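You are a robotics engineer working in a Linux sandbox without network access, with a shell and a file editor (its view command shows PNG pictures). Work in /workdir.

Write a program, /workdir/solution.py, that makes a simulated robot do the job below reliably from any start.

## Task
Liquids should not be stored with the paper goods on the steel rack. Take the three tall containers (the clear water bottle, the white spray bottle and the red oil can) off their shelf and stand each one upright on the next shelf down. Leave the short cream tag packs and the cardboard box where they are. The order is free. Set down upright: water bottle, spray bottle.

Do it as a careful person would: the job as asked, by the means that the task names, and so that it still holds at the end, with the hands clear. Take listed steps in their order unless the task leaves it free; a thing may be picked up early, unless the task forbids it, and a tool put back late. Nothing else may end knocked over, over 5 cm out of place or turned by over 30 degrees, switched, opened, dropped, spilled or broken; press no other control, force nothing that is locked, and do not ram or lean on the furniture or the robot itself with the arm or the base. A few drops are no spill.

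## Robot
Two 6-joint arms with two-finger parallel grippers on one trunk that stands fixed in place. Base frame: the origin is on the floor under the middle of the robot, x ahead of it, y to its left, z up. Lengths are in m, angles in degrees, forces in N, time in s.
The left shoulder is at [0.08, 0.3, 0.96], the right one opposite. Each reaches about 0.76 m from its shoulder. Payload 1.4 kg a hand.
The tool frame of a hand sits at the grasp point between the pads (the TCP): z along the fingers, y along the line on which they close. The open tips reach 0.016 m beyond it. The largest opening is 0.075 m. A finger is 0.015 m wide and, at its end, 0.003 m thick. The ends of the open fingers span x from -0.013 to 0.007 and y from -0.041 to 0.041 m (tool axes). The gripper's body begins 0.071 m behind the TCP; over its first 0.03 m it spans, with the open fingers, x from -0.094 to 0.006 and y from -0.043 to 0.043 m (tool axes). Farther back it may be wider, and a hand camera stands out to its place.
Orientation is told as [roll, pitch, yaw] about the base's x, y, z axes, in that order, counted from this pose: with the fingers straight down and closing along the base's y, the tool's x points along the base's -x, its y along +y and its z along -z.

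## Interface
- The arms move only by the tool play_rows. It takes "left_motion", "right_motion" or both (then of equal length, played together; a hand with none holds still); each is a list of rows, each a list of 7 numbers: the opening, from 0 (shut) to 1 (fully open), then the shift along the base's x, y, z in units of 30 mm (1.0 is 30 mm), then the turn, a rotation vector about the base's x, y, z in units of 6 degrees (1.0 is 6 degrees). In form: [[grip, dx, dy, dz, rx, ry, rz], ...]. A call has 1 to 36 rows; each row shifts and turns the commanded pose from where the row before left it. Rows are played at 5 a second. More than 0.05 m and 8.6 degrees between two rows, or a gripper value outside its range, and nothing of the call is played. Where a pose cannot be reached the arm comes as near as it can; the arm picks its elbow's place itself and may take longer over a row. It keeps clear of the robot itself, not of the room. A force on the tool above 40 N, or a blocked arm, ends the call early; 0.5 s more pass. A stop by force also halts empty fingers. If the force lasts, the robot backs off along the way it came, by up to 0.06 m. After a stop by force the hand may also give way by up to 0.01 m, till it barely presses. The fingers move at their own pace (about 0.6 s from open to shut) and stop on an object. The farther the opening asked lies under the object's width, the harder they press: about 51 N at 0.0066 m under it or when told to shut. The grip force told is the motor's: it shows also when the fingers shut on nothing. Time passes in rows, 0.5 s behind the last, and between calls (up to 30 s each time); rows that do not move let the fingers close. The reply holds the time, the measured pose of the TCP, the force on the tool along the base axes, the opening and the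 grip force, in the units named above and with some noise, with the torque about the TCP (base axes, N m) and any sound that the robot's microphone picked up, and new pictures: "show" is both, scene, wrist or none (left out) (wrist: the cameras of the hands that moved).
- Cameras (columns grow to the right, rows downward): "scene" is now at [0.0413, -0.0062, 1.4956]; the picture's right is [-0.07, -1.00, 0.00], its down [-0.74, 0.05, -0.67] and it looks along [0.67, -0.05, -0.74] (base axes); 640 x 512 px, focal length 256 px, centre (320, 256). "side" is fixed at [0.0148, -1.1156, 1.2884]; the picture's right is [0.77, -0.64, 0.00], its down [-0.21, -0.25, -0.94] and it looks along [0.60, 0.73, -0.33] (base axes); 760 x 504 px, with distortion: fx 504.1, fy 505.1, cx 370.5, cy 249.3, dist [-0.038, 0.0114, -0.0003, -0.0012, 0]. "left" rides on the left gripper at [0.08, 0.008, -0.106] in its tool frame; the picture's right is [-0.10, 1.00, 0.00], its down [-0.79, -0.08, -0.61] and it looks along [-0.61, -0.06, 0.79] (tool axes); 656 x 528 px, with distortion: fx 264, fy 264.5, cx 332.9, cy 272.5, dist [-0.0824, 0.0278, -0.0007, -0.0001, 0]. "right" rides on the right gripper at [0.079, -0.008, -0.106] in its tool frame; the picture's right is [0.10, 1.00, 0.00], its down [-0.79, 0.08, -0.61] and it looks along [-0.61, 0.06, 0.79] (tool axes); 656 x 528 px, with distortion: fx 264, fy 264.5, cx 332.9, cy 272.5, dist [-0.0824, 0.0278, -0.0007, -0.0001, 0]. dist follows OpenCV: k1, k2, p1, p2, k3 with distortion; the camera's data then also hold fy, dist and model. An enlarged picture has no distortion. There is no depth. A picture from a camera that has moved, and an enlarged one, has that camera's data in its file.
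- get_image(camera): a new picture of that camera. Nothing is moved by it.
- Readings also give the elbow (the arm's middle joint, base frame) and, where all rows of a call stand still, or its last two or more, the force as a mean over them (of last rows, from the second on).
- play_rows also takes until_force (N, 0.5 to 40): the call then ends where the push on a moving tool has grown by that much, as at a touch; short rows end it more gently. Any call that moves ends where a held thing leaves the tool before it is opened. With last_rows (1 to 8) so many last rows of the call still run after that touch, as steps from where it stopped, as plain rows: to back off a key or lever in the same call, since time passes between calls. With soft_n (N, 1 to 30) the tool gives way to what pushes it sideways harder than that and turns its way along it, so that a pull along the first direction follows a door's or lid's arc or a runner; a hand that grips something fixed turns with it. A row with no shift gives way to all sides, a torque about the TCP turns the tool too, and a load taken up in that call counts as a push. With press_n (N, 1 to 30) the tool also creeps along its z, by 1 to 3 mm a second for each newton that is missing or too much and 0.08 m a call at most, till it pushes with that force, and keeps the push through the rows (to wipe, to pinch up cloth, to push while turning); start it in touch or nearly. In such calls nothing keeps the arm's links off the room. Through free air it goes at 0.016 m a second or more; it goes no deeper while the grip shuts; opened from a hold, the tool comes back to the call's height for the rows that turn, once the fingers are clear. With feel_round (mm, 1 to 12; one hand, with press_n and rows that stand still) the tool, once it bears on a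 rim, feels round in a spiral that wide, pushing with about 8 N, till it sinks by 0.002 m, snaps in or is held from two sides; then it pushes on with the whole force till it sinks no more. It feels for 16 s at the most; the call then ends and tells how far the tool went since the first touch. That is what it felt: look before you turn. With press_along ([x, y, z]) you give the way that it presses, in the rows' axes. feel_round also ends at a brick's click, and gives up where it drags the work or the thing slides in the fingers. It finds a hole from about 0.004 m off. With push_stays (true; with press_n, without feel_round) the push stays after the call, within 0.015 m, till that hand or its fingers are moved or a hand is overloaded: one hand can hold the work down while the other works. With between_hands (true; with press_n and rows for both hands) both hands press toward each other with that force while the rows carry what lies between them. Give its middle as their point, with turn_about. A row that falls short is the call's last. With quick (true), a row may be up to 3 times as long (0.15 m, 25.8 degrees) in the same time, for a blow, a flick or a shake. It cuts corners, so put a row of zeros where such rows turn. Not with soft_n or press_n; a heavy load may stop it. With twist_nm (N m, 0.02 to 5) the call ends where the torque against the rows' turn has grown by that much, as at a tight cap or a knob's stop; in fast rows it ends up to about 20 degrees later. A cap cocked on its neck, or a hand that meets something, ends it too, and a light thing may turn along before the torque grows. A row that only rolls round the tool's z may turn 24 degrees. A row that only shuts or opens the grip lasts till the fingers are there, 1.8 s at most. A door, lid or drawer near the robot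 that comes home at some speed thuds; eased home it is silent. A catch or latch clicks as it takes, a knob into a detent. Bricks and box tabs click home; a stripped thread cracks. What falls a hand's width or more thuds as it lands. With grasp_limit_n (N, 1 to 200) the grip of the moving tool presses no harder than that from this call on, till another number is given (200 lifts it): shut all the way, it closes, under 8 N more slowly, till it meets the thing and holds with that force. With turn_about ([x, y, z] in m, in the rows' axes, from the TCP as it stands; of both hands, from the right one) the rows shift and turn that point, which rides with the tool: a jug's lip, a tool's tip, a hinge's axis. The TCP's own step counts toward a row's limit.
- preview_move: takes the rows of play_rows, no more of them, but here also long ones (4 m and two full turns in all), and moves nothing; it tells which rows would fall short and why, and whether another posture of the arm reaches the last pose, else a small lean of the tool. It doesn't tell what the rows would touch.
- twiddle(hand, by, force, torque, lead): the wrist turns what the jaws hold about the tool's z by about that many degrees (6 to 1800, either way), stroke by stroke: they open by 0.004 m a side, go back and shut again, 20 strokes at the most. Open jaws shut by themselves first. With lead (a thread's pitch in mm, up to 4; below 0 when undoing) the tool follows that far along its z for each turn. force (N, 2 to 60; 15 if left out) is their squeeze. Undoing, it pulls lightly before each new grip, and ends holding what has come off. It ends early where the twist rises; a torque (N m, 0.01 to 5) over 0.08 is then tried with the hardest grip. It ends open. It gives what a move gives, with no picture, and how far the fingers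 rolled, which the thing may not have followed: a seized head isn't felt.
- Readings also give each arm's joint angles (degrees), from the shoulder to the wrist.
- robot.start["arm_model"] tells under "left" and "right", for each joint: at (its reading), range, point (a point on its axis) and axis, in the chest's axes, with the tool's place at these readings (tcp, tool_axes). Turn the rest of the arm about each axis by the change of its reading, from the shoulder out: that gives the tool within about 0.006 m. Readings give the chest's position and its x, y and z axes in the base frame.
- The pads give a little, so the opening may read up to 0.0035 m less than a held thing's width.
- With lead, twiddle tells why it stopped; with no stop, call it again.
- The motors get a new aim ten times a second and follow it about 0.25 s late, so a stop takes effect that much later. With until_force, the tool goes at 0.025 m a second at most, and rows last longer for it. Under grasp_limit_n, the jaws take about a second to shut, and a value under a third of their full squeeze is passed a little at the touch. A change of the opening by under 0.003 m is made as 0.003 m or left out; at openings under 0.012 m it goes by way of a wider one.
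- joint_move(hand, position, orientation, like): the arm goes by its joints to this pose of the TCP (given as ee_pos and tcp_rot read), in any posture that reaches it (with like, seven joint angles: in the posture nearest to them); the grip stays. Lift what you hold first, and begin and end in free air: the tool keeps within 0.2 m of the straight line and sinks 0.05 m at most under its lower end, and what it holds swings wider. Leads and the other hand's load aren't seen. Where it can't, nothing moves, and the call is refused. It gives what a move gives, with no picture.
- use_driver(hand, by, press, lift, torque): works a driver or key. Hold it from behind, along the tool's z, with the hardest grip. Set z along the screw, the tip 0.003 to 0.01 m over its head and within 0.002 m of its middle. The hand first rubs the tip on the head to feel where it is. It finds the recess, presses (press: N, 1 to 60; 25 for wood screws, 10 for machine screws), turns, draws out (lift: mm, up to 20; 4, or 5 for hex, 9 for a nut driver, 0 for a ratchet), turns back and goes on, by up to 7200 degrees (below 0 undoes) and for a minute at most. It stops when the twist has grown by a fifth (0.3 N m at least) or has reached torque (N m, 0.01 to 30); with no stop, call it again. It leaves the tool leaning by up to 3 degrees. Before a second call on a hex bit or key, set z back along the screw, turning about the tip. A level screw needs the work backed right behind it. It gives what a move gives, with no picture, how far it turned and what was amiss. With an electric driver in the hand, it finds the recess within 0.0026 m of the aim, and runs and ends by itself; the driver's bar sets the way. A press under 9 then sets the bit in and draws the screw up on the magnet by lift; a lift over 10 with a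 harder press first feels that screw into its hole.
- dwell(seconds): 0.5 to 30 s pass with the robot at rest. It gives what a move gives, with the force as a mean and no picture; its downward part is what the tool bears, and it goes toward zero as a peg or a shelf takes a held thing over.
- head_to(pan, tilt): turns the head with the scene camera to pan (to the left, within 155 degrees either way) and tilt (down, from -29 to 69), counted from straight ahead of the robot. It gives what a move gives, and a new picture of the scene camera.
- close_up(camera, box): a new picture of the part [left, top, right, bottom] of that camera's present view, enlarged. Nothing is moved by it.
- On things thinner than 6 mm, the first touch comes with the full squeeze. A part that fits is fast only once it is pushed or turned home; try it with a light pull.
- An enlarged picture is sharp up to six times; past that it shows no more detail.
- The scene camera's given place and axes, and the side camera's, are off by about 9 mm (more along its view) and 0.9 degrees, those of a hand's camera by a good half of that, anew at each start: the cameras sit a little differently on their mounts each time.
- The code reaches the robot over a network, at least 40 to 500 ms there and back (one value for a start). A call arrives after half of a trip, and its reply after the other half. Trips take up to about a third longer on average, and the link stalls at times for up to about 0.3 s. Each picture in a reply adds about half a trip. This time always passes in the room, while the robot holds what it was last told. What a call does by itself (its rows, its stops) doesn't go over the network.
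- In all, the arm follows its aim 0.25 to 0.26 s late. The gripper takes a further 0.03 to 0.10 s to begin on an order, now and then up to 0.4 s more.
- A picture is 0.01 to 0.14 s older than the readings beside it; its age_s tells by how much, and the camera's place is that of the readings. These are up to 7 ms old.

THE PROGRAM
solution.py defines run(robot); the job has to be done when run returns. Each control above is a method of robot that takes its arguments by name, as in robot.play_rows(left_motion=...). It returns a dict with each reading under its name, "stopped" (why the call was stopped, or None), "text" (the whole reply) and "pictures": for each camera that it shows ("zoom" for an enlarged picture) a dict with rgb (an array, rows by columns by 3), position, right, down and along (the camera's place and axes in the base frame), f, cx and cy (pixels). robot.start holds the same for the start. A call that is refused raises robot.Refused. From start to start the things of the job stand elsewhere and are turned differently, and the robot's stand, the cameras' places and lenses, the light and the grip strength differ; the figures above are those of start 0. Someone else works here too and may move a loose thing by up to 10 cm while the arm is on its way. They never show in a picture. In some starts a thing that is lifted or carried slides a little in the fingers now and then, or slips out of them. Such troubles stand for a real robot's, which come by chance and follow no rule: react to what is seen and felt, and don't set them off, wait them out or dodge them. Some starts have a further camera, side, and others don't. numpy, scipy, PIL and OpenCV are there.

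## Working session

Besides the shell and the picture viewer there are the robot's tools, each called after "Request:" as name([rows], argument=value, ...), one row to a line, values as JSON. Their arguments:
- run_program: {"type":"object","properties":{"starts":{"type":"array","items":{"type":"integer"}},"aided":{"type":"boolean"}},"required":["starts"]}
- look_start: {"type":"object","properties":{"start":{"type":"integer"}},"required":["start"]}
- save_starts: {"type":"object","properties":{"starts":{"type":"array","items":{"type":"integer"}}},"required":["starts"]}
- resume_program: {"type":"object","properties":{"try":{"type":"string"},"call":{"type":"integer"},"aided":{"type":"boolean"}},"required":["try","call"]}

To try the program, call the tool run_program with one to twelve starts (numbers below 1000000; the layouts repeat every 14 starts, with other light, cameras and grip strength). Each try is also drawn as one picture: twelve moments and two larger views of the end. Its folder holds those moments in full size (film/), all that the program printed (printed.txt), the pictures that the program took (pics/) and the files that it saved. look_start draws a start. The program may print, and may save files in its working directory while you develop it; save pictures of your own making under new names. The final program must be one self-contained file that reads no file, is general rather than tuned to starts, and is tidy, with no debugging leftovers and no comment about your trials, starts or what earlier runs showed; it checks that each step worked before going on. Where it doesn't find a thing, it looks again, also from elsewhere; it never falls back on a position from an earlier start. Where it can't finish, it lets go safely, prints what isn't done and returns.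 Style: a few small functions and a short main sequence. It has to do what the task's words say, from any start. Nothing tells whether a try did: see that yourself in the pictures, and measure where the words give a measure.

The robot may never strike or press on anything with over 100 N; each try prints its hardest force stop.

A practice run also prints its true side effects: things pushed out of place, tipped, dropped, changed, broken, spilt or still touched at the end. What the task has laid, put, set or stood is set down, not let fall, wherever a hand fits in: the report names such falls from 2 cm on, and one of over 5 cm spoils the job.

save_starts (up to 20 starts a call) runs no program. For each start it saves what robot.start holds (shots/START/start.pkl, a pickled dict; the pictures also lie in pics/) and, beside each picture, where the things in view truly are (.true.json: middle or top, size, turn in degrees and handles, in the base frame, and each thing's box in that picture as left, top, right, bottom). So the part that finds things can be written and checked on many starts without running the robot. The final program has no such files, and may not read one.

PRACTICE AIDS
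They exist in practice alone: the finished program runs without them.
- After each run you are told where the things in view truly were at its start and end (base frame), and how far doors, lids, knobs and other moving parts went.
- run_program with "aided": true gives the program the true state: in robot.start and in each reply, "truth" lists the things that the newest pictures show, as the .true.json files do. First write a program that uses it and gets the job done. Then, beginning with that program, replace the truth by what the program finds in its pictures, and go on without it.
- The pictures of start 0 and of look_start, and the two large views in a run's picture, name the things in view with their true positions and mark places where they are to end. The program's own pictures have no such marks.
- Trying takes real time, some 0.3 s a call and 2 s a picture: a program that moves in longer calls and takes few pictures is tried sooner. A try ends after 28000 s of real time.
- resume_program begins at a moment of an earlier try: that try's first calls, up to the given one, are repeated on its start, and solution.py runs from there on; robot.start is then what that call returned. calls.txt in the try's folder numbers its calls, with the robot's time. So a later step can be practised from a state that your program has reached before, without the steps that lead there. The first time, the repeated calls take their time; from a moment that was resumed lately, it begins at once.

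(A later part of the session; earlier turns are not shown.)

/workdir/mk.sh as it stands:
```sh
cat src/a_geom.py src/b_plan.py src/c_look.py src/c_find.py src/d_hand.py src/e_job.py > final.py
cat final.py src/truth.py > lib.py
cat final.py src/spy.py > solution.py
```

```bash
cd /workdir && cat src/b_plan.py
```

```text
# ---------------------------------------------------------------- the arm and the room it has

class Arm:
    """The arm's posture for each of some hand poses."""

    def __init__(self, side, poses):
        self.side, self.position, self.axes = side, poses[:, :3], tool_axes(poses)
        root = np.array([0.06, 0.3 * SIDE[side], 0.96])
        self.wrist = self.position - self.axes @ (0.044, 0, 0.1663)
        swing = np.arctan2(self.wrist[:, 1] - root[1], self.wrist[:, 0] - root[0])
        out = np.c_[np.cos(swing), np.sin(swing), 0 * swing]
        ahead, sink = np.sum(self.axes[:, :, 2] * out, 1), -self.axes[:, 2, 2]
        dip = np.arctan2(sink, ahead)
        self.link = out * np.cos(dip)[:, None] - UP * np.sin(dip)[:, None]
        self.top = out * np.sin(dip)[:, None] + UP * np.cos(dip)[:, None]
        self.shoulder, self.hinge = root + 0.02 * out, self.wrist - 0.074 * self.link
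        self.across, self.straightness = np.c_[-out[:, 1], out[:, 0], 0 * swing], np.hypot(ahead, sink)
        far, high = np.sum((self.hinge - self.shoulder) * out, 1), (self.hinge - self.shoulder)[:, 2]
        reach = np.hypot(far, high)
        lift = np.arctan2(far, high) - np.arccos(np.clip((0.264**2 + reach**2 - 0.2522**2) / (0.528 * reach), -1, 1))
        self.elbow = self.shoulder + 0.264 * (out * np.sin(lift)[:, None] + UP * np.cos(lift)[:, None])
        forearm = np.arctan2(far - 0.264 * np.sin(lift), high - 0.264 * np.cos(lift)) % (2 * np.pi) + 0.240
        self.hinge_angle = np.degrees(dip - forearm) + 90
        self.margins = [103 - np.abs(np.degrees(lift) - 15), 175 - np.degrees(forearm - lift), (0.509 - reach) * 550,
                        88 - np.degrees(np.arccos(np.clip(self.straightness, 0, 1))),
                        118 - np.degrees(np.arccos(np.clip(-np.sum(self.axes[:, :, 0] * self.top, 1), -1, 1)))]

    def balls(self):
        """Centres and radii of balls that enclose the forearm, the wrist and the hand camera."""
        balls = [(self.elbow + share * (self.hinge - self.elbow) + 0.02 * (1 - share) * UP, 0.055 - 0.015 * share)
                 for share in np.linspace(0, 1, 6)]
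        balls += [(self.wrist - 0.037 * self.link, 0.036), (self.wrist, 0.032)]
        balls += [(self.wrist + rise * self.top + ahead * self.link, 0.03) for rise in (0.04, 0.062) for ahead in (0.012, -0.02)]
        balls += [(self.position + self.axes @ centre, radius) for *centre, radius in (
            (-0.044, 0, -0.11, 0.032), (-0.044, 0, -0.14, 0.03), (0.0, 0, -0.12, 0.009), (0.025, 0, -0.12, 0.009),
            (0.05, 0, -0.12, 0.009), (0.086, 0.008 * SIDE[self.side], -0.115, 0.019))]
        return np.stack([centre for centre, _ in balls], 1), np.array([radius for _, radius in balls])

    def leads(self, load):
        """Point, axis and angle by which each soft joint has to be led to bear the load, from the hand inward."""
        joints = ((self.wrist, self.axes[:, :, 2], 10), (self.wrist, self.top, 10), (self.hinge, self.across, 10),
                  (self.elbow, self.across, 80), (self.shoulder, self.across, 80))     # stiffness in N m a radian
        for point, axis, stiffness in joints:
            lever = self.position + self.axes @ load.centre - point
            yield point, axis, load.kind.weight * (lever[:, 1] * axis[:, 0] - lever[:, 0] * axis[:, 1]) / stiffness

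    def spare(self, load=None):
        """The degrees left to the nearest joint limit."""
        lead = np.degrees(list(self.leads(load))[2][2]) if load else 0
        return np.min([*self.margins, 88 - np.abs(self.hinge_angle + lead)], axis=0)

    def droop(self, load):
        """The angle by which the loaded fingers point below their aim."""
        return np.degrees(np.abs(sum(angle for _, _, angle in list(self.leads(load))[2:]))) * self.straightness

    def aims(self, load=None, share=1.0):
        """The positions and turns to command, so that the hand rests at the poses with that share of the load."""
        position, turns = self.position, Rotation.from_matrix(self.axes)
        for point, axis, angle in self.leads(load) if load else ():
            bend = Rotation.from_rotvec(axis * (share * angle)[:, None])
            position, turns = point + bend.apply(position - point), bend * turns
        return position, turns


HAND_POINTS = skin(fingers(FULL_OPEN) + PALM, 0.025)


def rest_pose(side):
    return np.array([0.30, 0.32 * SIDE[side], 1.03, 0, 45, 0])


def surroundings(front, middle, clutter):
    """The distance field of the rack, the robot's stand and the things that stay."""
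    right, left = middle - RACK_WIDTH / 2, middle + RACK_WIDTH / 2
    boxes = [((front, right, top - BEAM), (front + RACK_DEPTH, left, top)) for top in (LOWER, UPPER, ROOF)]
    boxes += [((front - 0.005, y, 0), (front + 0.04, y + 0.045, 2)) for y in (right - 0.035, left - 0.01)]
    boxes += [((-0.1, -0.45, 0.79), (0.18, 0.45, 0.865)), ((-0.1, -0.1, 0), (0.1, 0.1, 0.8))]
    return Field((0.0, -0.62, 0.44), (0.92, 0.62, 1.43), 0.007, clutter, boxes)


@dataclass(frozen=True)
class Room:
    """What one arm has to keep clear of, the other arm at rest included."""
    hand: "Hand"
    front: float
    fixed: Field
    things: tuple

    @property
    def side(self):
        return self.hand.side

    def gap(self, points):
        other_arm = np.abs(points - (0.13, -0.32 * SIDE[self.side], 1.13)) - (0.2, 0.07, 0.22)
        gaps = [thing.distance(points) - (0 if thing.is_up else 0.015) for thing in self.things]      # those put down are less sure
        return np.min([self.fixed(points), other_arm.max(-1), *gaps], axis=0)

    def clearance(self, poses, load=None):
        """For each pose, the least gap of arm, hand and load (a thing in the tool's axes); joint limits count too."""
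        arm = Arm(self.side, poses)
        centres, radii = arm.balls()
        riders = np.vstack([HAND_POINTS, load.at(load.kind.points)]) if load else HAND_POINTS
        points = np.concatenate([centres, riders @ arm.axes.transpose(0, 2, 1) + poses[:, None, :3]], 1)
        gaps = self.gap(points) - np.r_[radii, np.zeros(len(riders))]
        return np.minimum(gaps.min(1), 0.004 * self.hand.arm(poses).spare(load))

    def without(self, kind):
        return replace(self, things=tuple(thing for thing in self.things if thing.kind is not kind))


def crowding(clearance, wanted=0.04):
    return np.maximum(0, 1 - clearance / wanted) ** 2


def route(room, start, goal, guesses, load=None, tries=400):
    """A short, roomy way from start to goal, improved from the best of some guessed lists of corners.

    With a load, the second corner is a halt, where the hand must droop too little to count as blocked.
    Returns the way's cost, its least clearance and its corners.
    """
    def cost(corners):
        poses = resample(np.array([start, *corners, goal]), 0.02)
        clearance = room.clearance(poses, load)[1:]
        price = span(np.diff(poses, axis=0)) @ (1 + 30 * crowding(clearance)) + 3 * crowding(clearance.min(), 0.025)
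        if load:
            droop = room.hand.arm(corners[1]).droop(load)[0]
            price += np.sum(((poses[:, 4] - start[4]) / 40) ** 2) / 3 + max(0, droop - MOST_DROOP)
        return price

    costs = [cost(corners) for corners in guesses]
    least, best = min(costs), np.array(guesses[int(np.argmin(costs))], float)
    chance = np.random.default_rng(0)
    for _ in range(tries):
        step = chance.normal(size=6) * (0.025, 0.04, 0.025, 10, 4, 0) * (chance.random(6) < 0.5) * chance.choice((0.4, 1.5))
        first = chance.integers(len(best))
        trial = best.copy()
        trial[first:first + chance.integers(1, 3)] += step
        if (price := cost(trial)) < least:
            least, best = price, trial
    corners = np.array([start, *best, goal])
    return least, room.clearance(resample(corners, 0.008), load).min(), corners


# ---------------------------------------------------------------- plans

STAND_OFF, LIFT, HOVER, LEAST_GAP, MOST_DROOP = 0.11, 0.028, 0.04, 0.008, 4.5


@dataclass(frozen=True)
class Plan:
    cost: float
    side: str
    thing: Thing
    grip: Grip
    grasp: np.ndarray
    way: np.ndarray = None

    @property
    def load(self):
        return self.thing.seen_from(self.grasp[:3], tool_axes(self.grasp))


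def lifted(grasp):
    return shifted(grasp, LIFT * UP - 0.3 * LIFT * heading(grasp[3]))


def withdrawn(pose):
    """The pose after leaving a container; fingers that pointed upward are lowered on the way, to spare the wrist."""
    return backed(np.maximum(pose, (-np.inf,) * 4 + (5, -np.inf)), STAND_OFF)


def cheapest(options, count):
    return sorted(options, key=lambda option: option.cost)[:count]


def grasps(room, thing, failed):
    """The grasps that this arm can come in to and lift from; the ways of holding that have failed cost more."""
    others = room.without(thing.kind)
    for grip in thing.kind.grips:
        offsets = np.linspace(-grip.leeway, grip.leeway, 2 * int(grip.leeway / 6) + 3)
        for offset, pitch, roll in product(offsets, grip.pitches, grip.rolls):
            yaw = wrapped(thing.yaw + grip.facing + offset)
            if abs(yaw) > 85:
                continue
            grasp = np.r_[thing.at(grip.place), yaw, pitch, roll]
            clearance = others.clearance(resample([backed(grasp, STAND_OFF), grasp, lifted(grasp)], 0.02))
            if clearance.min() > LEAST_GAP:
                askew = 0 if grip.leeway == 180 else (offset / grip.leeway) ** 2
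                cost = 6 * crowding(clearance.min()) + 0.3 * askew + 0.02 * abs(pitch - grip.pitches[0]) + grip.cost
                cost += 0.2 * (yaw / 60) ** 2 + 1.5 * failed.count((room.side, grip))
                yield Plan(cost, room.side, thing, grip, grasp)


def spots(room, plan):
    """Free places on the lower shelf, the best first: the cost, the hand's pose above it and its pose at the end.

    The hand may come in tilted forward, which spares the loaded wrist, and right the container as the shelf takes it.
    """
    load = plan.load
    x, y, yaw, tilt = np.array(list(product((0.10, 0.13, 0.16, 0.19, 0.22), np.arange(-0.36, 0.37, 0.03), range(-60, 61, 15), (0, 6)))).T
    feet = np.c_[room.front + x, y, 0 * x + LOWER]
    ends, above = (np.c_[feet + rise * UP, yaw, 0 * x + plan.grasp[4] + lean, 0 * x + plan.grasp[5]] for rise, lean in ((0, 0), (HOVER, tilt)))
    ends, above = (shifted(poses, -tool_axes(poses) @ load.foot) for poses in (ends, above))
    clearance = np.min([room.clearance(ends), room.clearance(withdrawn(ends)), room.clearance(above, load)], axis=0)
    costs = 6 * crowding(clearance) + 100 * (x - 0.13) ** 2 + 50 * (y - load.kind.lane) ** 2 + 0.08 * tilt
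    for thing in room.things:
        if not thing.is_up:
            costs += 6 * crowding(np.linalg.norm(feet - thing.foot, axis=1), 0.2)
    return [(costs[i], above[i], ends[i]) for i in np.argsort(costs) if clearance[i] > LEAST_GAP]


def with_carry(room, plan):
    """The plan with a way to the lower shelf, or None. The way's first and last legs take up and give up the weight."""
    start, sign = lifted(plan.grasp), SIDE[room.side]

    def way(spot_cost, above, end, tries):
        guesses = [[shifted(start, 0.01 * UP - 0.06 * heading(start[3])),
                    (room.front - 0.1, sign * high_y, start[2] + 0.02, -sign * 80, *start[4:]),
                    (room.front - 0.1, sign * low_y, above[2] + 0.04, -sign * yaw, above[4] + tilt, above[5]),
                    shifted(above, 0.01 * UP - 0.06 * heading(above[3]))]
                   for high_y, low_y, yaw, tilt in product((0.1, -0.04), (0.1, -0.04, -0.2), (45, 70), (0, 10))]
        cost, gap, corners = route(room, start, above, guesses, plan.load, tries)
        corners = np.vstack([plan.grasp, plan.grasp, corners, shifted(above, -HOVER * UP), end])
        return gap, replace(plan, cost=plan.cost + spot_cost + cost, way=corners)

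    for spot in sorted(spots(room, plan)[:45:4], key=lambda spot: way(*spot, 0)[1].cost)[:2]:
        gap, found = way(*spot, 600)
        if gap > LEAST_GAP:
            return found
    return None


def best_plan(rooms, wanted, failed):
    """The easiest move among the wanted things, or None."""
    options = [plan for thing in wanted for room in rooms.values() for plan in cheapest(grasps(room, thing, failed), 1)]
    plans = []
    for option in cheapest(options, 6):
        if plan := with_carry(rooms[option.side].without(option.thing.kind), option):
            plans.append(plan)
        if len(plans) == 2:
            break
    return cheapest(plans, 1)[0] if plans else None


def free_way(room, start, goal):
    """Corners of a way for the empty hand, or None."""
    sign = SIDE[room.side]
    guesses = [np.linspace(start, goal, 5)[1:4]]
    guesses += [[(x, y * sign, start[2], yaw * sign, max(start[4], 20), 0), (x, y * sign, (start[2] + goal[2]) / 2, yaw * sign, 45, 0),
                 (x, y * sign, goal[2], yaw * sign, max(goal[4], 20), 0)] for x, y, yaw in product((0.36, 0.42), (0.2, 0.05), (-20, -50))]
    _, gap, corners = route(room, start, goal, guesses, tries=300)
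    return corners if gap > min(LEAST_GAP, *room.clearance(corners[[0, -1]])) - 0.004 else None
```

```bash
cd /workdir && cat src/c_look.py src/c_find.py
```

```text
# ---------------------------------------------------------------- pictures

AS_TOLD = np.zeros(3), np.eye(3)
FAINT_EDGE = 0.03


class View:
    """A picture, kept as log colours and their gradients, and its camera; `mount` corrects it in its own axes."""

    def __init__(self, picture, mount=AS_TOLD):
        self.position = np.array(picture["position"])
        self.axes = np.array([picture[name] for name in ("right", "down", "along")]).T
        self.remount(mount)
        self.focal = np.array([picture["f"], picture.get("fy", picture["f"])])
        self.centre = np.array([picture["cx"], picture["cy"]]) - 0.5
        lens = np.vstack([np.c_[np.diag(self.focal), self.centre], UP])
        self.rgb = cv2.undistort(np.asarray(picture["rgb"], np.uint8), lens, np.array(picture.get("dist", np.zeros(5))))
        red, green, blue = np.log(cv2.GaussianBlur(self.rgb.astype(np.float32), (0, 0), 0.8) + 12).transpose(2, 0, 1)
        self.colour = np.dstack([(red + green + blue) / 3, red - green, green - blue])
        dy, dx = np.gradient(self.colour, axis=(0, 1))
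        self.tensor = np.dstack([np.sum(dx * dx - dy * dy, 2), np.sum(2 * dx * dy, 2), np.sum(dx * dx + dy * dy, 2)])
        self.edges = {0: self.tensor[..., :2] / (self.tensor[..., 2:] + FAINT_EDGE**2)}

    def project(self, points):
        """Pixels and depths."""
        local = (points - self.position) @ self.axes
        depth = np.maximum(local[..., 2], 0.01)
        return self.centre + self.focal * local[..., :2] / depth[..., None], depth

    def remount(self, mount):
        self.position, self.axes = self.position + self.axes @ mount[0], self.axes @ mount[1]

    def mount(self, seen, known):
        """The correction that makes a thing which was seen at one pose appear at its known pose."""
        position, axes = known.at((self.position - seen.foot) @ seen.axes), known.axes @ seen.axes.T @ self.axes
        return (position - self.position) @ self.axes, self.axes.T @ axes

    def edginess(self, pixels, normals, blur=0):
        """From -1 to 1: how plainly an edge with that normal runs through each pixel."""
        if blur not in self.edges:
            self.edges[blur] = cv2.GaussianBlur(self.edges[0], (0, 0), blur)
        return np.sum(sample(self.edges[blur], pixels) * doubled(normals), -1)


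def doubled(normals):
    return np.stack([normals[..., 0] ** 2 - normals[..., 1] ** 2, 2 * normals[..., 0] * normals[..., 1]], -1)


def sample(image, pixels):
    return cv2.remap(image, np.atleast_3d(pixels).astype(np.float32), None, cv2.INTER_LINEAR)


def silhouettes(view, thing):
    """For each piece: its colour, depth, outline corners in space and in pixels, and the outward normals of its sides."""
    for colour, corners in thing.kind.pieces:
        points = thing.at(corners)
        pixels, depths = view.project(points)
        ring = cv2.convexHull(pixels.astype(np.float32), returnPoints=False)[:, 0]
        sides = np.roll(pixels[ring], -1, 0) - pixels[ring]
        yield colour, depths.mean(), points[ring], pixels[ring], sides[:, ::-1] * (1, -1) / (np.hypot(*sides.T)[:, None] + 1e-9)


def within(pixels, corners, normals, margin=0.0):
    return np.all(pixels @ normals.T < np.sum(corners * normals, 1) + margin, axis=1)


def outline(view, thing, others=(), step=3.0):
    """Points on the visible colour borders of a thing: in space, in pixels, and their normals."""
    shapes = list(silhouettes(view, thing))
    points, normals, owners = [], [], []
    for owner, (_, _, corners, pixels, sides) in enumerate(shapes):
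        marks = np.r_[0, np.cumsum(np.hypot(*(np.roll(pixels, -1, 0) - pixels).T))]
        at = np.interp(np.arange(0.5, marks[-1], max(step, marks[-1] / 600)), marks, np.arange(len(marks)))
        side = at.astype(int)
        points.append(corners[side] + (at - side)[:, None] * (np.roll(corners, -1, 0) - corners)[side])
        normals.append(sides[side])
        owners += [owner] * len(side)
    points, normals, owners = np.vstack(points), np.vstack(normals), np.array(owners)
    pixels, depths = view.project(points)
    colours = np.array([shape[0] for shape in shapes])[owners]
    seen = np.all((pixels > 4) & (pixels < np.array(view.rgb.shape[1::-1]) - 5), axis=1)
    for index, (colour, depth, _, corners, sides) in enumerate(shapes):
        seen &= ~(within(pixels + 0.7 * normals, corners, sides) & ((colours == colour) | (depths > depth)) & (owners != index))
    for other in others:
        for colour, depth, _, corners, sides in silhouettes(view, other):
            seen &= ~(within(pixels, corners, sides, 3) & ((depths > depth) | (colour == "black")))
    return points[seen], pixels[seen], normals[seen]


def changed(thing, change, pivot):
    """The thing shifted along and turned about its own axes, round a pivot."""
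    axes = thing.axes @ Rotation.from_rotvec(change[3:], degrees=True).as_matrix() @ thing.axes.T
    return thing.moved(pivot - axes @ pivot + thing.axes @ change[:3], axes)


def motions(view, thing, points, pivot):
    """How far each point's pixel goes for each of the six changes of the thing."""
    pixels = view.project(points)[0]
    nudges = [0.001 * axis for axis in thing.axes.T] + [np.cross(np.radians(0.001) * axis, points - pivot) for axis in thing.axes.T]
    return np.stack([(view.project(points + 0.01 * nudge)[0] - pixels) / 1e-5 for nudge in nudges], -1)


def best(fits):
    return max(fits, key=lambda found: found[1])


def likeliest(view, guess, spread, others, pivot, count):
    """Changes of the guess, in units of their spread, that bring its outline near edges: found by chance, then improved."""
    points, _, normals = outline(view, guess, others)
    points, normals = (part[::len(part) // 120 + 1] for part in (points - pivot, normals))
    chance = np.random.default_rng(0)

    def scores(changes, blur):
        real = (changes * spread).reshape(-1, 2, 3) @ guess.axes.T
        turns = Rotation.from_rotvec(-real[:, 1], degrees=True).as_matrix()
        found = view.edginess(view.project(points @ turns + pivot + real[:, :1])[0], normals, blur).mean(1)
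        return found.reshape(changes.shape[:-1]) * (1 - 0.01 * np.sum(changes**2, -1))

    changes = chance.normal(size=(800 * count, 6))
    changes = changes[np.argsort(-scores(changes, 3.0))[:4 * count]]
    for scatter, blur in ((0.3, 3.0), (0.15, 2.0), (0.08, 1.5)):
        trials = changes[:, None] + scatter * chance.normal(size=(len(changes), 60, 6)) * chance.random((60, 6))
        found = scores(trials, blur)
        changes = trials[np.arange(len(trials)), found.argmax(1)][np.argsort(-found.max(1))]
    return changes[:count]


def refine(view, guess, spread, others, pivot, change):
    """Draw the changed guess onto the edges near its outline. Returns its pose and its score from 0 to 1."""
    for reach in (8, 5, 5, 3, 2, 0):
        thing = changed(guess, change * spread, pivot)
        points, pixels, normals = outline(view, thing, others)
        if len(points) < 20:
            return guess, 0.0
        if not reach:
            return thing, view.edginess(pixels[None], normals).mean()
        offsets = np.arange(-1.5 * reach, 1.5 * reach + 0.1, 0.5)
        tensor = sample(view.tensor, pixels[:, None] + offsets[:, None] * normals[:, None])
        across = np.sum(tensor[..., :2] * doubled(normals)[:, None], -1)
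        ridges = (across >= ndimage.maximum_filter1d(across, 5, axis=1)) * np.maximum(across, 0) / (tensor[..., 2] + FAINT_EDGE**2)
        effect = np.einsum("ni,nij->nj", normals, motions(view, thing, points, pivot) * spread)
        step = np.zeros(6)
        for width in np.geomspace(reach, reach / 2.5, 4):
            pull = ridges**2 * np.exp(-0.5 * ((offsets - (effect @ step)[:, None]) / width) ** 2)
            pull /= (pull.sum(1, keepdims=True) + 0.15) * 4 * width**2
            step = np.linalg.solve(effect.T * pull.sum(1) @ effect + np.eye(6), effect.T @ (pull @ offsets) - change)
        change = change + step


def fit(view, guess, spread, others=(), pivot=None, count=5):
    """The pose near the guess whose outline lies best on the picture's edges, and its score from 0 to 1.

    `spread` is how far the three shifts and the three turns round the pivot may be off.
    """
    if len(outline(view, guess, others)[0]) < 20:
        return guess, 0.0
    case = view, guess, np.array(spread), others, guess.centre if pivot is None else pivot
    return best(refine(*case, change) for change in likeliest(*case, count))


# ---------------------------------------------------------------- finding things

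def peaks(places, scores, apart, count):
    """The best-scoring places that lie some way apart."""
    scores = scores.copy()
    for _ in range(count):
        place = places[np.argmax(scores)]
        scores[np.linalg.norm(places - place, axis=1) < apart] = -np.inf
        yield place


def find_rack(view):
    """The rack, whose foot lies under the middle of its front, as the camera sees it; and the fit's score."""
    rack = Thing(Shape(RACK), np.array([0.5, 0, 0]))
    points, _, normals = outline(view, rack, step=8)
    shifts = np.array(list(product(np.arange(-0.12, 0.12, 0.008), np.arange(-0.36, 0.36, 0.01), [0])))
    scores = view.edginess(view.project(points + shifts[:, None])[0], normals, 3.0).mean(1)
    return best(fit(view, rack.moved(shift), (0.03, 0.03, 0.01, 0.9, 0.9, 0.9), pivot=view.position)
                for shift in peaks(shifts, scores, 0.06, 2))


def ramp(values, zero, one):
    return np.clip((values - zero) / (one - zero), 0, 1)


def colour_match(view, kind, feet):
    """From 0 to 1: how well the colours along the container's axis show where it would stand on each foot."""
    light, reddish, yellowish = view.colour.transpose(2, 0, 1)
    tints = {"yellow": ramp(yellowish, 0.6, 1.0) * ramp(reddish, 0.6, 0.4), "red": ramp(reddish, 0.6, 1.0),
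             "white": ramp(yellowish, 0.3, 0.15) * ramp(light, 4.3, 4.9)}
    matches = []
    for tint, image in tints.items():
        marks = [corners.mean(0) for colour, corners in kind.pieces if colour == tint and abs(corners[:, 0].mean()) < 0.001]
        if marks:
            image = cv2.GaussianBlur(image, (0, 0), view.focal[0] / 200)
            matches.append(sample(image, view.project(feet[:, None] + marks)[0]).mean(1))
    return np.mean(matches, axis=0)


def settle(view, guess, others, step):
    """The upright pose near the guess that fits best, whatever its yaw, which is tried in steps."""
    def fitted(thing):
        return fit(view, thing, (0.015, 0.015, 1e-4, 0.01, 0.01, step), others, count=1)

    def likeness(thing):
        _, pixels, normals = outline(view, thing, others)
        return view.edginess(pixels[None], normals, 1.5).sum() / (len(pixels) + 1) if len(pixels) else 0

    if guess.kind is WATER:
        return fitted(guess)
    found = best(fitted(guess.turned(yaw)) for yaw in range(0, 360, 8 * step))
    turns = sorted((found[0].turned(yaw) for yaw in range(0, 360, step)), key=likeness)
    return best([found, *map(fitted, turns[-3:])])


def search(view, kind, rack, level, others):
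    """The likeliest upright pose of a container on a shelf, and its score from shape and colour."""
    feet = rack.at(np.array(list(product(np.arange(0.01, 0.42, 0.006), np.arange(-0.54, 0.54, 0.006), [level]))))
    fits = [settle(view, Thing(kind, foot), others, 15) for foot in peaks(feet, colour_match(view, kind, feet), 0.05, 3)]
    return best((thing, score * (0.6 + 0.4 * colour_match(view, kind, thing.foot[None])[0])) for thing, score in fits)


def from_above(view, rack, height, things):
    """A level plane in the rack in 5 mm cells: their places, their colours less the wood's, and which of them are in view."""
    cells = rack.at(np.dstack(np.broadcast_arrays(*np.ogrid[0.015:0.36:0.005, -0.54:0.54:0.005], height)))
    hidden = np.zeros(view.rgb.shape[:2], np.uint8)
    for thing in (rack, *things):
        for _, _, corners, ring, _ in silhouettes(view, thing):
            if corners[:, 2].max() > height + 0.003:
                cv2.fillConvexPoly(hidden, ring.round().astype(np.int32), 1)
    pixels = view.project(cells)[0]
    seen, colour = sample(cv2.dilate(hidden, np.ones((5, 5))), pixels) == 0, sample(view.colour, pixels)
    wood = np.array([np.median(row[shown] if shown.any() else row, axis=0) for row, shown in zip(colour, seen)])
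    return cells, ndimage.gaussian_filter1d(colour - wood[:, None], 1.2, axis=0), seen


def blobs(mask, least):
    labels, count = ndimage.label(ndimage.binary_closing(mask, np.ones((3, 4))), np.ones((3, 3)))
    return [labels == label for label in range(1, count + 1) if np.sum(labels == label) > least]


def clutter(view, rack, level, things):
    """Points that fill whatever else is on a shelf: low things with pale tops, and long, dark ones, taken to be tall."""
    cells, colour, seen = from_above(view, rack, level + 0.036, things)
    pale = colour @ (1, -1, -1)
    tops = [cells[blob] for blob in blobs(seen & (np.minimum(pale, ndimage.white_tophat(pale, (1, 23))) > 0.2), 45)]
    cells, colour, seen = from_above(view, rack, level, things)
    edges = (np.linalg.norm(np.gradient(colour, axis=1), axis=2) > 0.08) | (np.linalg.norm(colour[..., 1:], axis=2) > 0.5)
    tops += [cells[ndimage.binary_dilation(blob, iterations=8)] + 0.125 * UP        # flaps overhang a box's base
             for blob in blobs(seen & edges, 250) if colour[blob][:, 0].mean() < -0.2]
    points = np.vstack([np.zeros((0, 3))] + [top - drop * UP for top in tops for drop in np.arange(0, top[0, 2] - level, 0.007)])
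    for thing in things:
        points = points[thing.distance(points) > 0.02]
    return points
```

```bash
cd /workdir && cat src/d_hand.py src/e_job.py
```

```text
# ---------------------------------------------------------------- the head and the hands

SLOW, EASY, BRISK, FASTEST = 0.011, 0.02, 0.032, 0.046     # metres a row; a degree counts as 5.5 mm
ASTRAY = 0.07                                               # a hand this far from its aim hasn't got there
SEEN = 0.4                                                  # the least score of a fit that is believed


class Head:
    """The head camera, set right by the rack's level shelves. `rack` is None if it finds no rack."""

    def __init__(self, robot):
        self.robot, self.mount, self.rack = robot, AS_TOLD, None
        for view in map(self.look, (0, -15, 15, -30, 30)):
            seen, score = find_rack(view)
            if score > 0.52:
                self.rack = Thing(seen.kind, (view.position - (view.position - seen.foot) @ seen.axes) * (1, 1, 0))
                self.mount = view.mount(seen, self.rack)
                break

    def look(self, pan):
        self.wide = View(self.robot.head_to(pan=pan, tilt=46)["pictures"]["scene"], self.mount)
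        return self.wide

    def zoom(self, point):
        """An enlarged view round a point."""
        size = np.array(self.wide.rgb.shape[1::-1])
        half = size * self.wide.focal / 1700
        middle = np.clip(self.wide.project(point)[0], half, size - half)
        box = np.r_[middle - half, middle + half].round().astype(int).tolist()
        return View(self.robot.close_up(camera="scene", box=box)["pictures"]["zoom"], self.mount)


class Hand:
    """An arm that is led so as to come to rest at `aim` while it bears `share` of its `load`.

    `bias` is how far its readings lie off, as its camera has found against the things that the head saw.
    """

    def __init__(self, robot, side):
        self.robot, self.side, self.opening, self.stopped = robot, side, FULL_OPEN, False
        self.load, self.share, self.bias, self.mount = None, 0.0, np.zeros(6), AS_TOLD
        self.read(robot.start)
        self.aim, self.picture = self.pose, robot.start["pictures"].get(side)
        view, known = self.view(), self.part(fingers(self.width))
        seen, score = fit(view, known, (0.005, 0.005, 0.005, 0.5, 0.5, 0.5), [self.part(PALM_IN_VIEW)], view.position)
        if score > SEEN:
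            self.mount = view.mount(seen, known)

    def read(self, reply):
        self.told = np.array(reply[f"{self.side}_ee_pos"]), turn("xyz", reply[f"{self.side}_tcp_rot"]) * (-1, 1, -1)
        self.pose = tool_pose(*self.told) - self.bias
        if self.pose[4] > 80:       # pointing down, yaw and roll are one turn
            self.pose[[3, 5]] = wrapped(self.pose[3] - self.pose[5]), 0
        self.width, self.picture = reply[f"{self.side}_width"], None

    def come_to_rest(self):
        """A stretched arm swings on for a moment after its move."""
        for _ in range(4):
            before = self.pose
            self.read(self.robot.dwell(seconds=0.5))
            if span(self.pose - before) < 0.004:
                return

    @property
    def frame(self):
        return self.pose[:3], tool_axes(self.pose)

    @property
    def holding(self):
        return self.opening == 0 and self.width > 0.0025

    def arm(self, poses):
        """The postures that the motors take for these true poses."""
        return Arm(self.side, np.atleast_2d(poses) + self.bias)

    def correct(self, pose):
        """Take it that the hand truly rests at that pose."""
        self.bias = self.bias + self.pose - pose
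        self.aim = self.pose = pose

    def part(self, pieces):
        return Thing(Shape(pieces), *self.frame)

    def whole(self):
        """The hand, and cubes round the arm, as they hide things from the head."""
        (centres,), radii = Arm(self.side, self.pose[None]).balls()
        cubes = centres[:, None] + radii[:, None, None] * np.array(list(product((-1, 1), repeat=3)))
        return [self.part(fingers(self.width) + PALM), Thing(Shape([("black", cube) for cube in cubes]), np.zeros(3))]

    def view(self):
        self.picture = self.picture or self.robot.get_image(camera=self.side)["pictures"][self.side]
        view = View(self.picture, self.mount)
        camera = Thing(None, view.position, view.axes).seen_from(*self.told).moved(*self.frame)
        view.position, view.axes = camera.foot, camera.axes
        return view

    def sight(self, guesses, spread, others=()):
        """The best fit of a thing in the hand camera's picture."""
        view, others = self.view(), [self.part(fingers(self.width) + PALM_IN_VIEW), *others]
        return best(fit(view, guess, spread, others) for guess in guesses)

    def steps(self, path):
        """Shifts and turns of the command between rows of (pose, share)."""
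        places, turns = self.arm(path[:, :6]).aims(self.load, path[:, 6])
        return np.c_[np.diff(places, axis=0), (turns[1:] * turns[:-1].inv()).as_rotvec(degrees=True)]

    def play(self, steps):
        rows = np.c_[np.full(len(steps), self.opening / FULL_OPEN), steps[:, :3] / 0.03, steps[:, 3:] / 6]
        reply = self.robot.play_rows(**{f"{self.side}_motion": rows.tolist()}, show="none")
        self.read(reply)
        self.come_to_rest()
        self.stopped = bool(reply["stopped"]) or span(self.pose - self.aim) > ASTRAY
        if self.stopped:
            self.aim, self.share = self.pose, self.share if self.holding else 0.0
        return not self.stopped

    def move(self, corners, paces, shares=None):
        """Go through the corners, each with its pace and share of the load. False if the arm was stopped."""
        corners = np.atleast_2d(corners)
        shares = np.broadcast_to(self.share if shares is None else shares, len(corners))
        knots = np.c_[np.vstack([self.aim, corners]), np.r_[self.share, shares]]
        path = np.vstack([knots[0], *(np.linspace(a, b, 41)[1:] for a, b in zip(knots, knots[1:]))])
        paces = np.repeat(np.broadcast_to(paces, len(corners)), 40)
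        time = np.r_[0, np.cumsum(span(self.steps(path) * np.repeat((1, 1.4), 3)) / paces + 1e-6)]
        count = np.ceil(time[-1])
        if self.load:       # a loaded arm droops so far that it counts as blocked wherever a call ends
            count = max(min(count, 34), np.ceil(time[-1] * paces.max() / FASTEST))
        ticks = np.convolve(np.pad(np.linspace(0, time[-1], int(count) + 1), 2, "edge"), (0.25, 0.5, 0.25), "valid")
        path = np.array([np.interp(ticks, time, column) for column in path.T]).T
        for first in range(0, len(path) - 1, 36):
            part = path[first:first + 37]
            self.aim, self.share = part[-1, :6], part[:, 6].max()
            if not self.play(self.steps(part)):
                return False
            self.share = part[-1, 6]
        return True

    def set_opening(self, opening, rows=3):
        self.opening = min(opening, FULL_OPEN)
        self.play(np.zeros((rows, 6)))

    def travel(self, room, goal):
        """Take the empty hand to the goal by a clear way."""
        self.aim = self.pose
        way = free_way(room, self.aim, goal)
        return way is not None and self.move(way[1:], BRISK)


# ---------------------------------------------------------------- taking stock

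def on_upper_shelf(head, kinds):
    """The containers of these kinds that the head sees standing on the upper shelf."""
    wide = head.look(0)
    rough = [search(wide, kind, head.rack, UPPER, ()) for kind in kinds]
    rough = [thing for thing, score in sorted(rough, key=lambda found: -found[1]) if score > 0.6 * SEEN]
    found = []
    for index, guess in enumerate(rough):
        thing, score = settle(head.zoom(guess.centre), guess, found + rough[index + 1:], 5)
        if score > SEEN and all(np.linalg.norm(thing.foot - other.foot) > 0.05 for other in found):
            found.append(thing)
    return found


def has_moved(head, hand, thing, things):
    """Whether the head has enough of a container's place in view, past the arm, and no longer sees it there."""
    view, others = head.zoom(thing.centre), hand.whole() + [other for other in things if other is not thing]
    in_view = len(outline(view, thing, others)[0]) / len(outline(view, thing)[0])
    seen, score = fit(view, thing, (0.012, 0.012, 1e-4, 0.01, 0.01, 2), others, count=2)
    return in_view > 0.15 and (score < SEEN or np.linalg.norm(seen.foot - thing.foot) > 0.012)


def look_over(hand, room, rack, level, kinds):
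    """The containers of these kinds that the hand's camera finds standing on a shelf, from a place in front of it."""
    sign, (height, pitch) = SIDE[hand.side], {UPPER: (1.17, 30), LOWER: (0.93, 62)}[level]
    hand.travel(room, np.array([0.32, 0.2 * sign, height, -20 * sign, pitch, 0]))
    view, others = hand.view(), [hand.part(fingers(hand.width) + PALM_IN_VIEW)]
    seen, _ = fit(view, rack, (0.012, 0.012, 0.012, 3, 3, 3), others, view.position)
    view.remount(view.mount(seen, rack))
    hand.travel(room, rest_pose(hand.side))
    others += [thing for thing in room.things if thing.kind not in kinds]
    return [thing for thing, score in (search(view, kind, rack, level, others) for kind in kinds) if score > SEEN]


def survey(head, hands, placed):
    """All the containers that are found standing, and the room of each arm. The hands look for what the head misses."""
    def missing():
        return [kind for kind in KINDS if all(thing.kind is not kind for thing in things)]

    def rooms():
        fixed = surroundings(*head.rack.foot[:2], np.vstack([clutter(head.wide, head.rack, level, things) for level in (UPPER, LOWER)]))
        return {side: Room(hand, head.rack.foot[0], fixed, tuple(things)) for side, hand in hands.items()}

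    things = list(placed)
    things += on_upper_shelf(head, missing())
    for level, side in product((LOWER, UPPER), SIDE):
        if missing():
            things += look_over(hands[side], rooms()[side], head.rack, level, missing())
    return things, rooms()


# ---------------------------------------------------------------- moving one container

PRESS = 0.006       # how far a container is aimed below the shelf that is to bear it
LAG = 0.012         # how far the joints' friction keeps a rising hand below its aim


def realign(hand, room, plan, spread, gain):
    """Correct the hand by how its camera sees the container, its turn with that gain. False if it isn't in its place."""
    known, place = plan.thing, plan.grip.place
    seen, score = hand.sight([known], (spread,) * 3 + (3.5,) * 3, room.things)
    error, twist = seen.at(place) - known.at(place), Rotation.from_matrix(known.axes @ seen.axes.T)
    if score < SEEN or np.hypot(*error[:2]) > 2.5 * spread or np.degrees(twist.magnitude()) > 15:
        return False
    untwist = (twist**gain).as_matrix()
    hand.correct(tool_pose(known.at(place) + untwist @ (hand.pose[:3] - seen.at(place)), untwist @ tool_axes(hand.pose)))
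    return True


def close_in(hand, room, plan):
    """Lead the open fingers from the stand-off round the container.

    The joints' friction spoils short moves, so a miss is put right by drawing back and coming in again.
    """
    spread, gain = 0.018, 0.7
    for start, end in ((STAND_OFF - 0.015, 0.05), (0.045, 0), (0.035, 0), (0.035, 0), (0.035, 0)):
        if not realign(hand, room, plan, spread, gain) or hand.arm(plan.grasp).spare()[0] < 1:
            return False
        if np.all(np.abs((hand.pose - plan.grasp)[:3] @ turn("z", plan.grasp[3])) < (0.006, 0.005, plan.grip.slack)):
            return True
        if not hand.move([backed(plan.grasp, start), backed(plan.grasp, end)], SLOW):
            return False
        spread, gain = 0.007, 0.7 if end else 0
    return realign(hand, room, plan, spread, gain) and np.linalg.norm((hand.pose - plan.grasp)[:3]) < 0.009


def watch_load(hand):
    """Find the load again in the hand camera; it may have slid or swung in the fingers."""
    guess = hand.load.moved(*hand.frame)
    seen, score = hand.sight([guess], (0.006, 0.004, 0.012, 3, 3, 2))
    if score < 1.5 * SEEN:
        slid = [guess.moved(-slide * guess.axes[:, 2]) for slide in (0.01, 0.04, 0.07)]
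        seen, score = best([(seen, score), hand.sight(slid, (0.015, 0.015, 0.015, 8, 8, 5))])
    if score > SEEN:
        hand.load = seen.seen_from(*hand.frame)
    return hand.load.moved(*hand.frame)


def standing(hand, pose, foot):
    """The hand pose, turned little from `pose`, that stands the load on that foot as upright as the joints allow."""
    tilt = Rotation.align_vectors(UP, tool_axes(pose) @ hand.load.axes[:, 2])[0].as_rotvec(degrees=True)
    lean = np.linalg.norm(tilt) + 1e-9
    for angle in np.linspace(np.clip(lean - 2, 0, 12), 0, 4):
        axes = Rotation.from_rotvec(tilt * angle / lean, degrees=True).as_matrix() @ tool_axes(pose)
        upright = tool_pose(foot - axes @ hand.load.foot, axes)
        if hand.arm(upright).spare(hand.load)[0] > 4:
            break
    return upright


def rests(thing, behind, tolerance=0.012):
    """Whether a held thing has come down on a shelf, with its foot behind that x."""
    return thing.foot[0] > behind and min(abs(thing.foot[2] - level) for level in (UPPER, LOWER)) < tolerance


def carry(hand, room, plan, way):
    """Take the load along what is left of a planned way, allowing for how it now lies, and lower it at the end."""
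    thing = watch_load(hand)
    if hand.stopped and rests(thing, room.front - 0.03):
        hand.share = 0.0
        if rests(thing, room.front + 0.06):
            return True
        hand.move(standing(hand, hand.pose, thing.foot + LIFT * UP), SLOW, 1.0)
    change = (standing(hand, way[-1], way[-1, :3] + tool_axes(way[-1]) @ plan.load.foot) - way[-1]) * (0, 0, 1, 1, 1, 1)
    way = np.vstack([way[:-4] + change * (0, 0, 1, 0, 0, 0), way[-4:] + change])
    way[-2:, 2] -= PRESS
    leg = np.argmin([span(np.linspace(a, b, 30) - hand.pose).min() for a, b in zip(way[:-3], way[1:])])
    paces = [BRISK] * (len(way) - 3) + [EASY, SLOW, EASY]
    return hand.move(way[leg + 1:], paces[leg + 1:], [1] * (len(way) - leg - 2) + [0])


def stand_up(hand, room):
    """Lower and right the load until the shelf bears it, then take the push off it. Returns it as it stands, or None."""
    for _ in range(4):
        thing = watch_load(hand)
        if not (hand.holding and rests(thing, room.front + 0.02, 0.05)):
            return None
        borne = hand.share == 0 and hand.pose[2] > hand.aim[2] - 0.003
        if borne and thing.lean < 0.4 * thing.kind.tipping:
            break
        hand.move(standing(hand, hand.pose, thing.foot - PRESS * UP), SLOW, 0.0)
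    hand.move(np.r_[hand.pose[:3], hand.aim[3:]], SLOW)
    return hand.load.moved(*hand.frame)


def deliver(hand, room, plan, most_slide):
    """Carry the gripped container down; put it back if it has slid or the way is barred. Returns it as it is set down, or None."""
    hand.load = gripped = plan.thing.seen_from(*hand.frame)
    way_out = shifted(plan.way[1:5], LAG * UP)
    hand.move(way_out, [EASY, SLOW, EASY, BRISK], 1.0)
    watch_load(hand)
    slide = np.linalg.norm(hand.load.at(-gripped.foot @ gripped.axes))
    onward = span(hand.pose - way_out[-1]) < ASTRAY and slide < most_slide
    for way in [plan.way[4:]] * 2 * int(onward) + [plan.way[-3::-1]] * 2:
        if hand.holding and carry(hand, room, plan, way) and (thing := stand_up(hand, room)):
            return thing
    return None


def let_go(hand, room, plan, thing):
    """Open the fingers and draw them off the container, keeping it between them. Returns it as last seen, or None."""
    hand.load, hand.share = None, 0.0
    hand.set_opening(hand.width + 0.008)
    hand.set_opening(plan.grip.opening)
    held = hand.pose
    for stage in ([backed(held, 0.015), backed(held, 0.05)], [withdrawn(held)], []):
        seen, score = hand.sight([thing, thing.turned(thing.yaw)], (0.008, 0.008, 0.008, 3, 3, 4), room.things)
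        thing, hand.aim = seen if score > SEEN else thing, hand.pose
        aside = np.clip((thing.at(plan.grip.place) - held[:3]) @ tool_axes(held), -0.025, 0.025) * (1, 1, 0)
        if stage:
            hand.move([shifted(pose, tool_axes(held) @ aside) for pose in stage], SLOW)
    return thing if score > SEEN and thing.lean < 15 else None


def transfer(head, hand, room, plan, most_slide):
    """Move one container. Returns it as it is then seen to stand on the lower shelf, or None."""
    others, thing = room.without(plan.thing.kind), plan.thing
    hand.opening = plan.grip.opening
    if not hand.travel(room, backed(plan.grasp, STAND_OFF)):
        return None
    if any(has_moved(head, hand, other, room.things) for other in room.things if other.is_up):
        return None
    if not (close_in(hand, others, plan) and (final := with_carry(others, replace(plan, grasp=hand.pose)))):
        hand.move(backed(hand.aim, max(0, STAND_OFF - np.linalg.norm((hand.aim - plan.grasp)[:3]))), SLOW)
        return None
    hand.set_opening(0, 5)
    if plan.grip.widths[0] < hand.width < plan.grip.widths[1]:
        thing = deliver(hand, others, final, most_slide)
    if not thing:
        if not hand.holding:
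            hand.load, hand.share, hand.aim = None, 0.0, hand.pose
            if hand.pose[0] > room.front - 0.03:
                hand.move(withdrawn(hand.pose), SLOW)
        return None
    thing = let_go(hand, others, plan, thing)
    return Thing(thing.kind, np.r_[thing.foot[:2], LOWER]).turned(thing.yaw) if thing and not thing.is_up else None


def run(robot):
    hands = {side: Hand(robot, side) for side in SIDE}
    for hand in hands.values():
        hand.move(rest_pose(hand.side), BRISK)
    head, placed, failed = Head(robot), [], []
    while head.rack and len(failed) < 8:
        things, rooms = survey(head, hands, placed if len(placed) < len(KINDS) else [])
        placed = [thing for thing in things if not thing.is_up]
        if not (plan := best_plan(rooms, [thing for thing in things if thing.is_up], failed)):
            break
        hand, room = hands[plan.side], rooms[plan.side]
        tries = sum(grip in plan.thing.kind.grips for _, grip in failed)
        if thing := transfer(head, hand, room, plan, most_slide=0.012 if tries < 3 else 0.03):
            placed.append(thing)
            room = replace(room, things=(*room.without(thing.kind).things, thing))
        else:
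            failed.append((plan.side, plan.grip))
        if hand.holding or not hand.travel(room, rest_pose(hand.side)):
            break
    for kind in KINDS:
        done = any(thing.kind is kind for thing in placed)
        print(f"{kind.name}: {'stands' if done else 'NOT DONE, is not seen standing'} on the lower shelf")
```

```bash
cd /workdir && sh mk.sh && cat src/spy.py && cat summ.py && ls runs | tail -5
```

```text
# ---- development only
import pickle, time, traceback
np.set_printoptions(linewidth=250,precision=3,suppress=True)
OUT=open('dev.txt','w')
def P(*a): print(*a,file=OUT,flush=True)
class Spy:
    def __init__(s,robot):
        s.robot=robot; s.start=robot.start; s.log=[]; s.T={}; s.n=0; s.Refused=robot.Refused; s.kind=None; s.fits=[]; s.note(robot.start,'start')
    def note(s,r,call):
        for t in r.get('truth',[]):
            key=t['name']
            if 'tilt' not in t: continue
            if key in [k.name for k in KINDS]:
                old=s.T.get(key); s.T[key]=t
                if old and np.linalg.norm(np.subtract(old['centre'],t['centre']))>.004 and not(s.kind and key==s.kind.name and s.shut):
                    P('   !! %d MOVED'%s.n,key,old['centre'],t['centre'],old['yaw'],t['yaw'],'tilt',t['tilt'])
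            elif 'tag' in key and t['centre'][0]<.78:
                near=[np.linalg.norm(np.subtract(c,t['centre'])) for c in s.T.setdefault('tags',[])]
                if not near or min(near)>.004:
                    s.T['tags'].append(t['centre'])
                    if s.n>4: P('   !! %d NEW'%s.n,key,t['centre'])
        s.log.append(dict(n=s.n,call=call,tag='',**{a:b for a,b in r.items() if a not in('pictures','arm_model')},pics=list(r.get('pictures') or {})))
        if r.get('stopped'): P('   !! %d'%s.n,r['stopped'][:75])
        for l in r.get('text','').split('\n'):
            if 'out of reach' in l or 'sound' in l or 'heard' in l: P('   !! %d'%s.n,l[-90:])
        s.last=r; s.n+=1
    def __getattr__(s,call):
        def f(**o):
            r=getattr(s.robot,call)(**o); s.note(r,call); s.log[-1]['args']=o; return r
        return f
    shut=False
def truth_of(R,kind):
    t=R.T.get(kind.name)
    if t: return np.array(t['centre'])+{WATER:0,SPRAY:.004,OIL:.025}[kind]*heading(t['yaw'])-UP*{WATER:.106,SPRAY:.135,OIL:.093}[kind],t['yaw'],t['tilt']
def mm(v): return '['+' '.join('%3.0f'%x for x in np.array(v)*[1e3,1e3,1e3,1,1,1][:len(v)])+']'
def spy_on(R):
    import sys; G=run.__globals__
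    def wrap(owner,name,after):
        f=G[name] if owner is None else getattr(owner,name)
        def g(*a,**o):
            t0=time.process_time(); r=f(*a,**o); after(r,a,time.process_time()-t0); return r
        G.__setitem__(name,g) if owner is None else setattr(owner,name,g)
    def vs(t):
        x=truth_of(R,t.kind); return '' if not x else 'T %s y%.0f t%d'%(mm(t.foot-x[0]),0 if t.kind is WATER else wrapped(t.yaw-x[1]),x[2])
    def sight(r,a,dt):
        h=a[0]; t,sc=r; g=a[1][0]; who=sys._getframe(2).f_code.co_name; who=sys._getframe(3).f_code.co_name if who=='watch_load' else who
        R.fits.append(dict(n=R.n-1,who=who,side=h.side,kind=t.kind.name,foot=t.foot,axes=t.axes,score=sc,bias=h.bias,mount=h.mount,cam=(h.view().position,h.view().axes),pose=h.pose,width=h.width,gfoot=g.foot,gaxes=g.axes))
        H=turn('z',h.pose[3]); z=UP*(h.pose[2]-t.foot[2])
        P('  %3d %-8s sc %.2f'%(R.n-1,who,sc),'d',mm(np.r_[(t.at(z)-g.at(z))@H,Rotation.from_matrix(t.axes@g.axes.T).as_rotvec(degrees=True)@H]),'lean %.0f'%t.lean,'err',mm(h.pose-h.aim),'w%.1f'%(h.width*1e3),vs(t))
    wrap(Hand,'sight',sight)
    def opening(r,a,dt): R.shut=R.shut or a[1]==0
    wrap(Hand,'set_opening',opening)
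    def settled(r,a,dt):
        if a[3]==5: P('  zoom %-12s %.2f'%(r[0].kind.name,r[1]),r[0].foot[:2],'%.0f'%r[0].yaw,vs(r[0]))
    wrap(None,'settle',settled)
    wrap(None,'find_rack',lambda r,a,dt:P('rack %.2f'%r[1],r[0].foot))
    def planned(p,a,dt):
        R.shut=False; R.kind=p and p.thing.kind
        P('PLAN',p and '%s %s %s %s cost %.1f end %s'%(p.thing.kind.name,p.side,p.grip.point,p.grasp,p.cost,p.way[-3][[0,1,3,4]]),'%.1fs'%dt)
    wrap(None,'best_plan',planned)
    wrap(None,'close_in',lambda r,a,dt:P('  close_in',r,mm(a[0].pose-a[2].grasp),'bias',mm(a[0].bias)))
    wrap(None,'carry',lambda r,a,dt:P('  carry',r,'w%.1f'%(a[0].width*1e3),mm(a[0].pose-a[0].aim)) if not r else 0)
    def searched(r,a,dt):
        if a[3]==LOWER or a[4]: P('  look %d %.1f %-12s %.2f'%(R.n,a[3],r[0].kind.name,r[1]),r[0].foot[:2],'%.0f'%r[0].yaw,vs(r[0]))
    wrap(None,'search',searched)
    wrap(None,'with_carry',lambda r,a,dt:P('  replan',r and '%.1f %s'%(r.cost-a[1].cost,r.way[-3][[0,1,3,4]])) if sys._getframe(2).f_code.co_name=='transfer' else 0)
    wrap(None,'transfer',lambda r,a,dt:P('  =>',r and r.foot))
    def fitted(r,a,dt):
        if sys._getframe(2).f_code.co_name=='has_moved': P('  still %d %-12s in view %.2f sc %.2f'%(R.n,r[0].kind.name,sys._getframe(2).f_locals['in_view'],r[1]),mm(r[0].foot-a[1].foot))
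    wrap(None,'fit',fitted)
    wrap(None,'has_moved',lambda r,a,dt:P('  !! HAS MOVED',a[2].kind.name) if r else 0)
    wrap(Hand,'travel',lambda r,a,dt:0 if r else P('  !! TRAVEL failed'))
main=run
def run(robot):
    R=Spy(robot); spy_on(R)
    try: main(R)
    except Exception: P(traceback.format_exc()); raise
    finally: pickle.dump(R.log,open('log.pkl','wb')); pickle.dump(R.fits,open('fits.pkl','wb'))
# one line a start: truth at the end from the log
import pickle,glob,sys,re,numpy as np
for d in sorted(glob.glob('runs/%s_*'%sys.argv[1])):
    t=open(d+'/dev.txt').read()
    ev=[re.sub(r'\s+',' ',l.strip())[:95] for l in t.split('\n') if ('!!' in l and not('MOVED oil' in l and 'tilt' in l and int(l.split()[-1])<5)) or 'False' in l or '=> None' in l or 'Traceback' in l or 'replan None' in l]
    print(d[5:],'plans',t.count('PLAN')-1,*['\n     '+e for e in ev[:int(sys.argv[2]) if len(sys.argv)>2 else 6]])
037_start142
037_start143
037_start157
038_start142
039_start142
```

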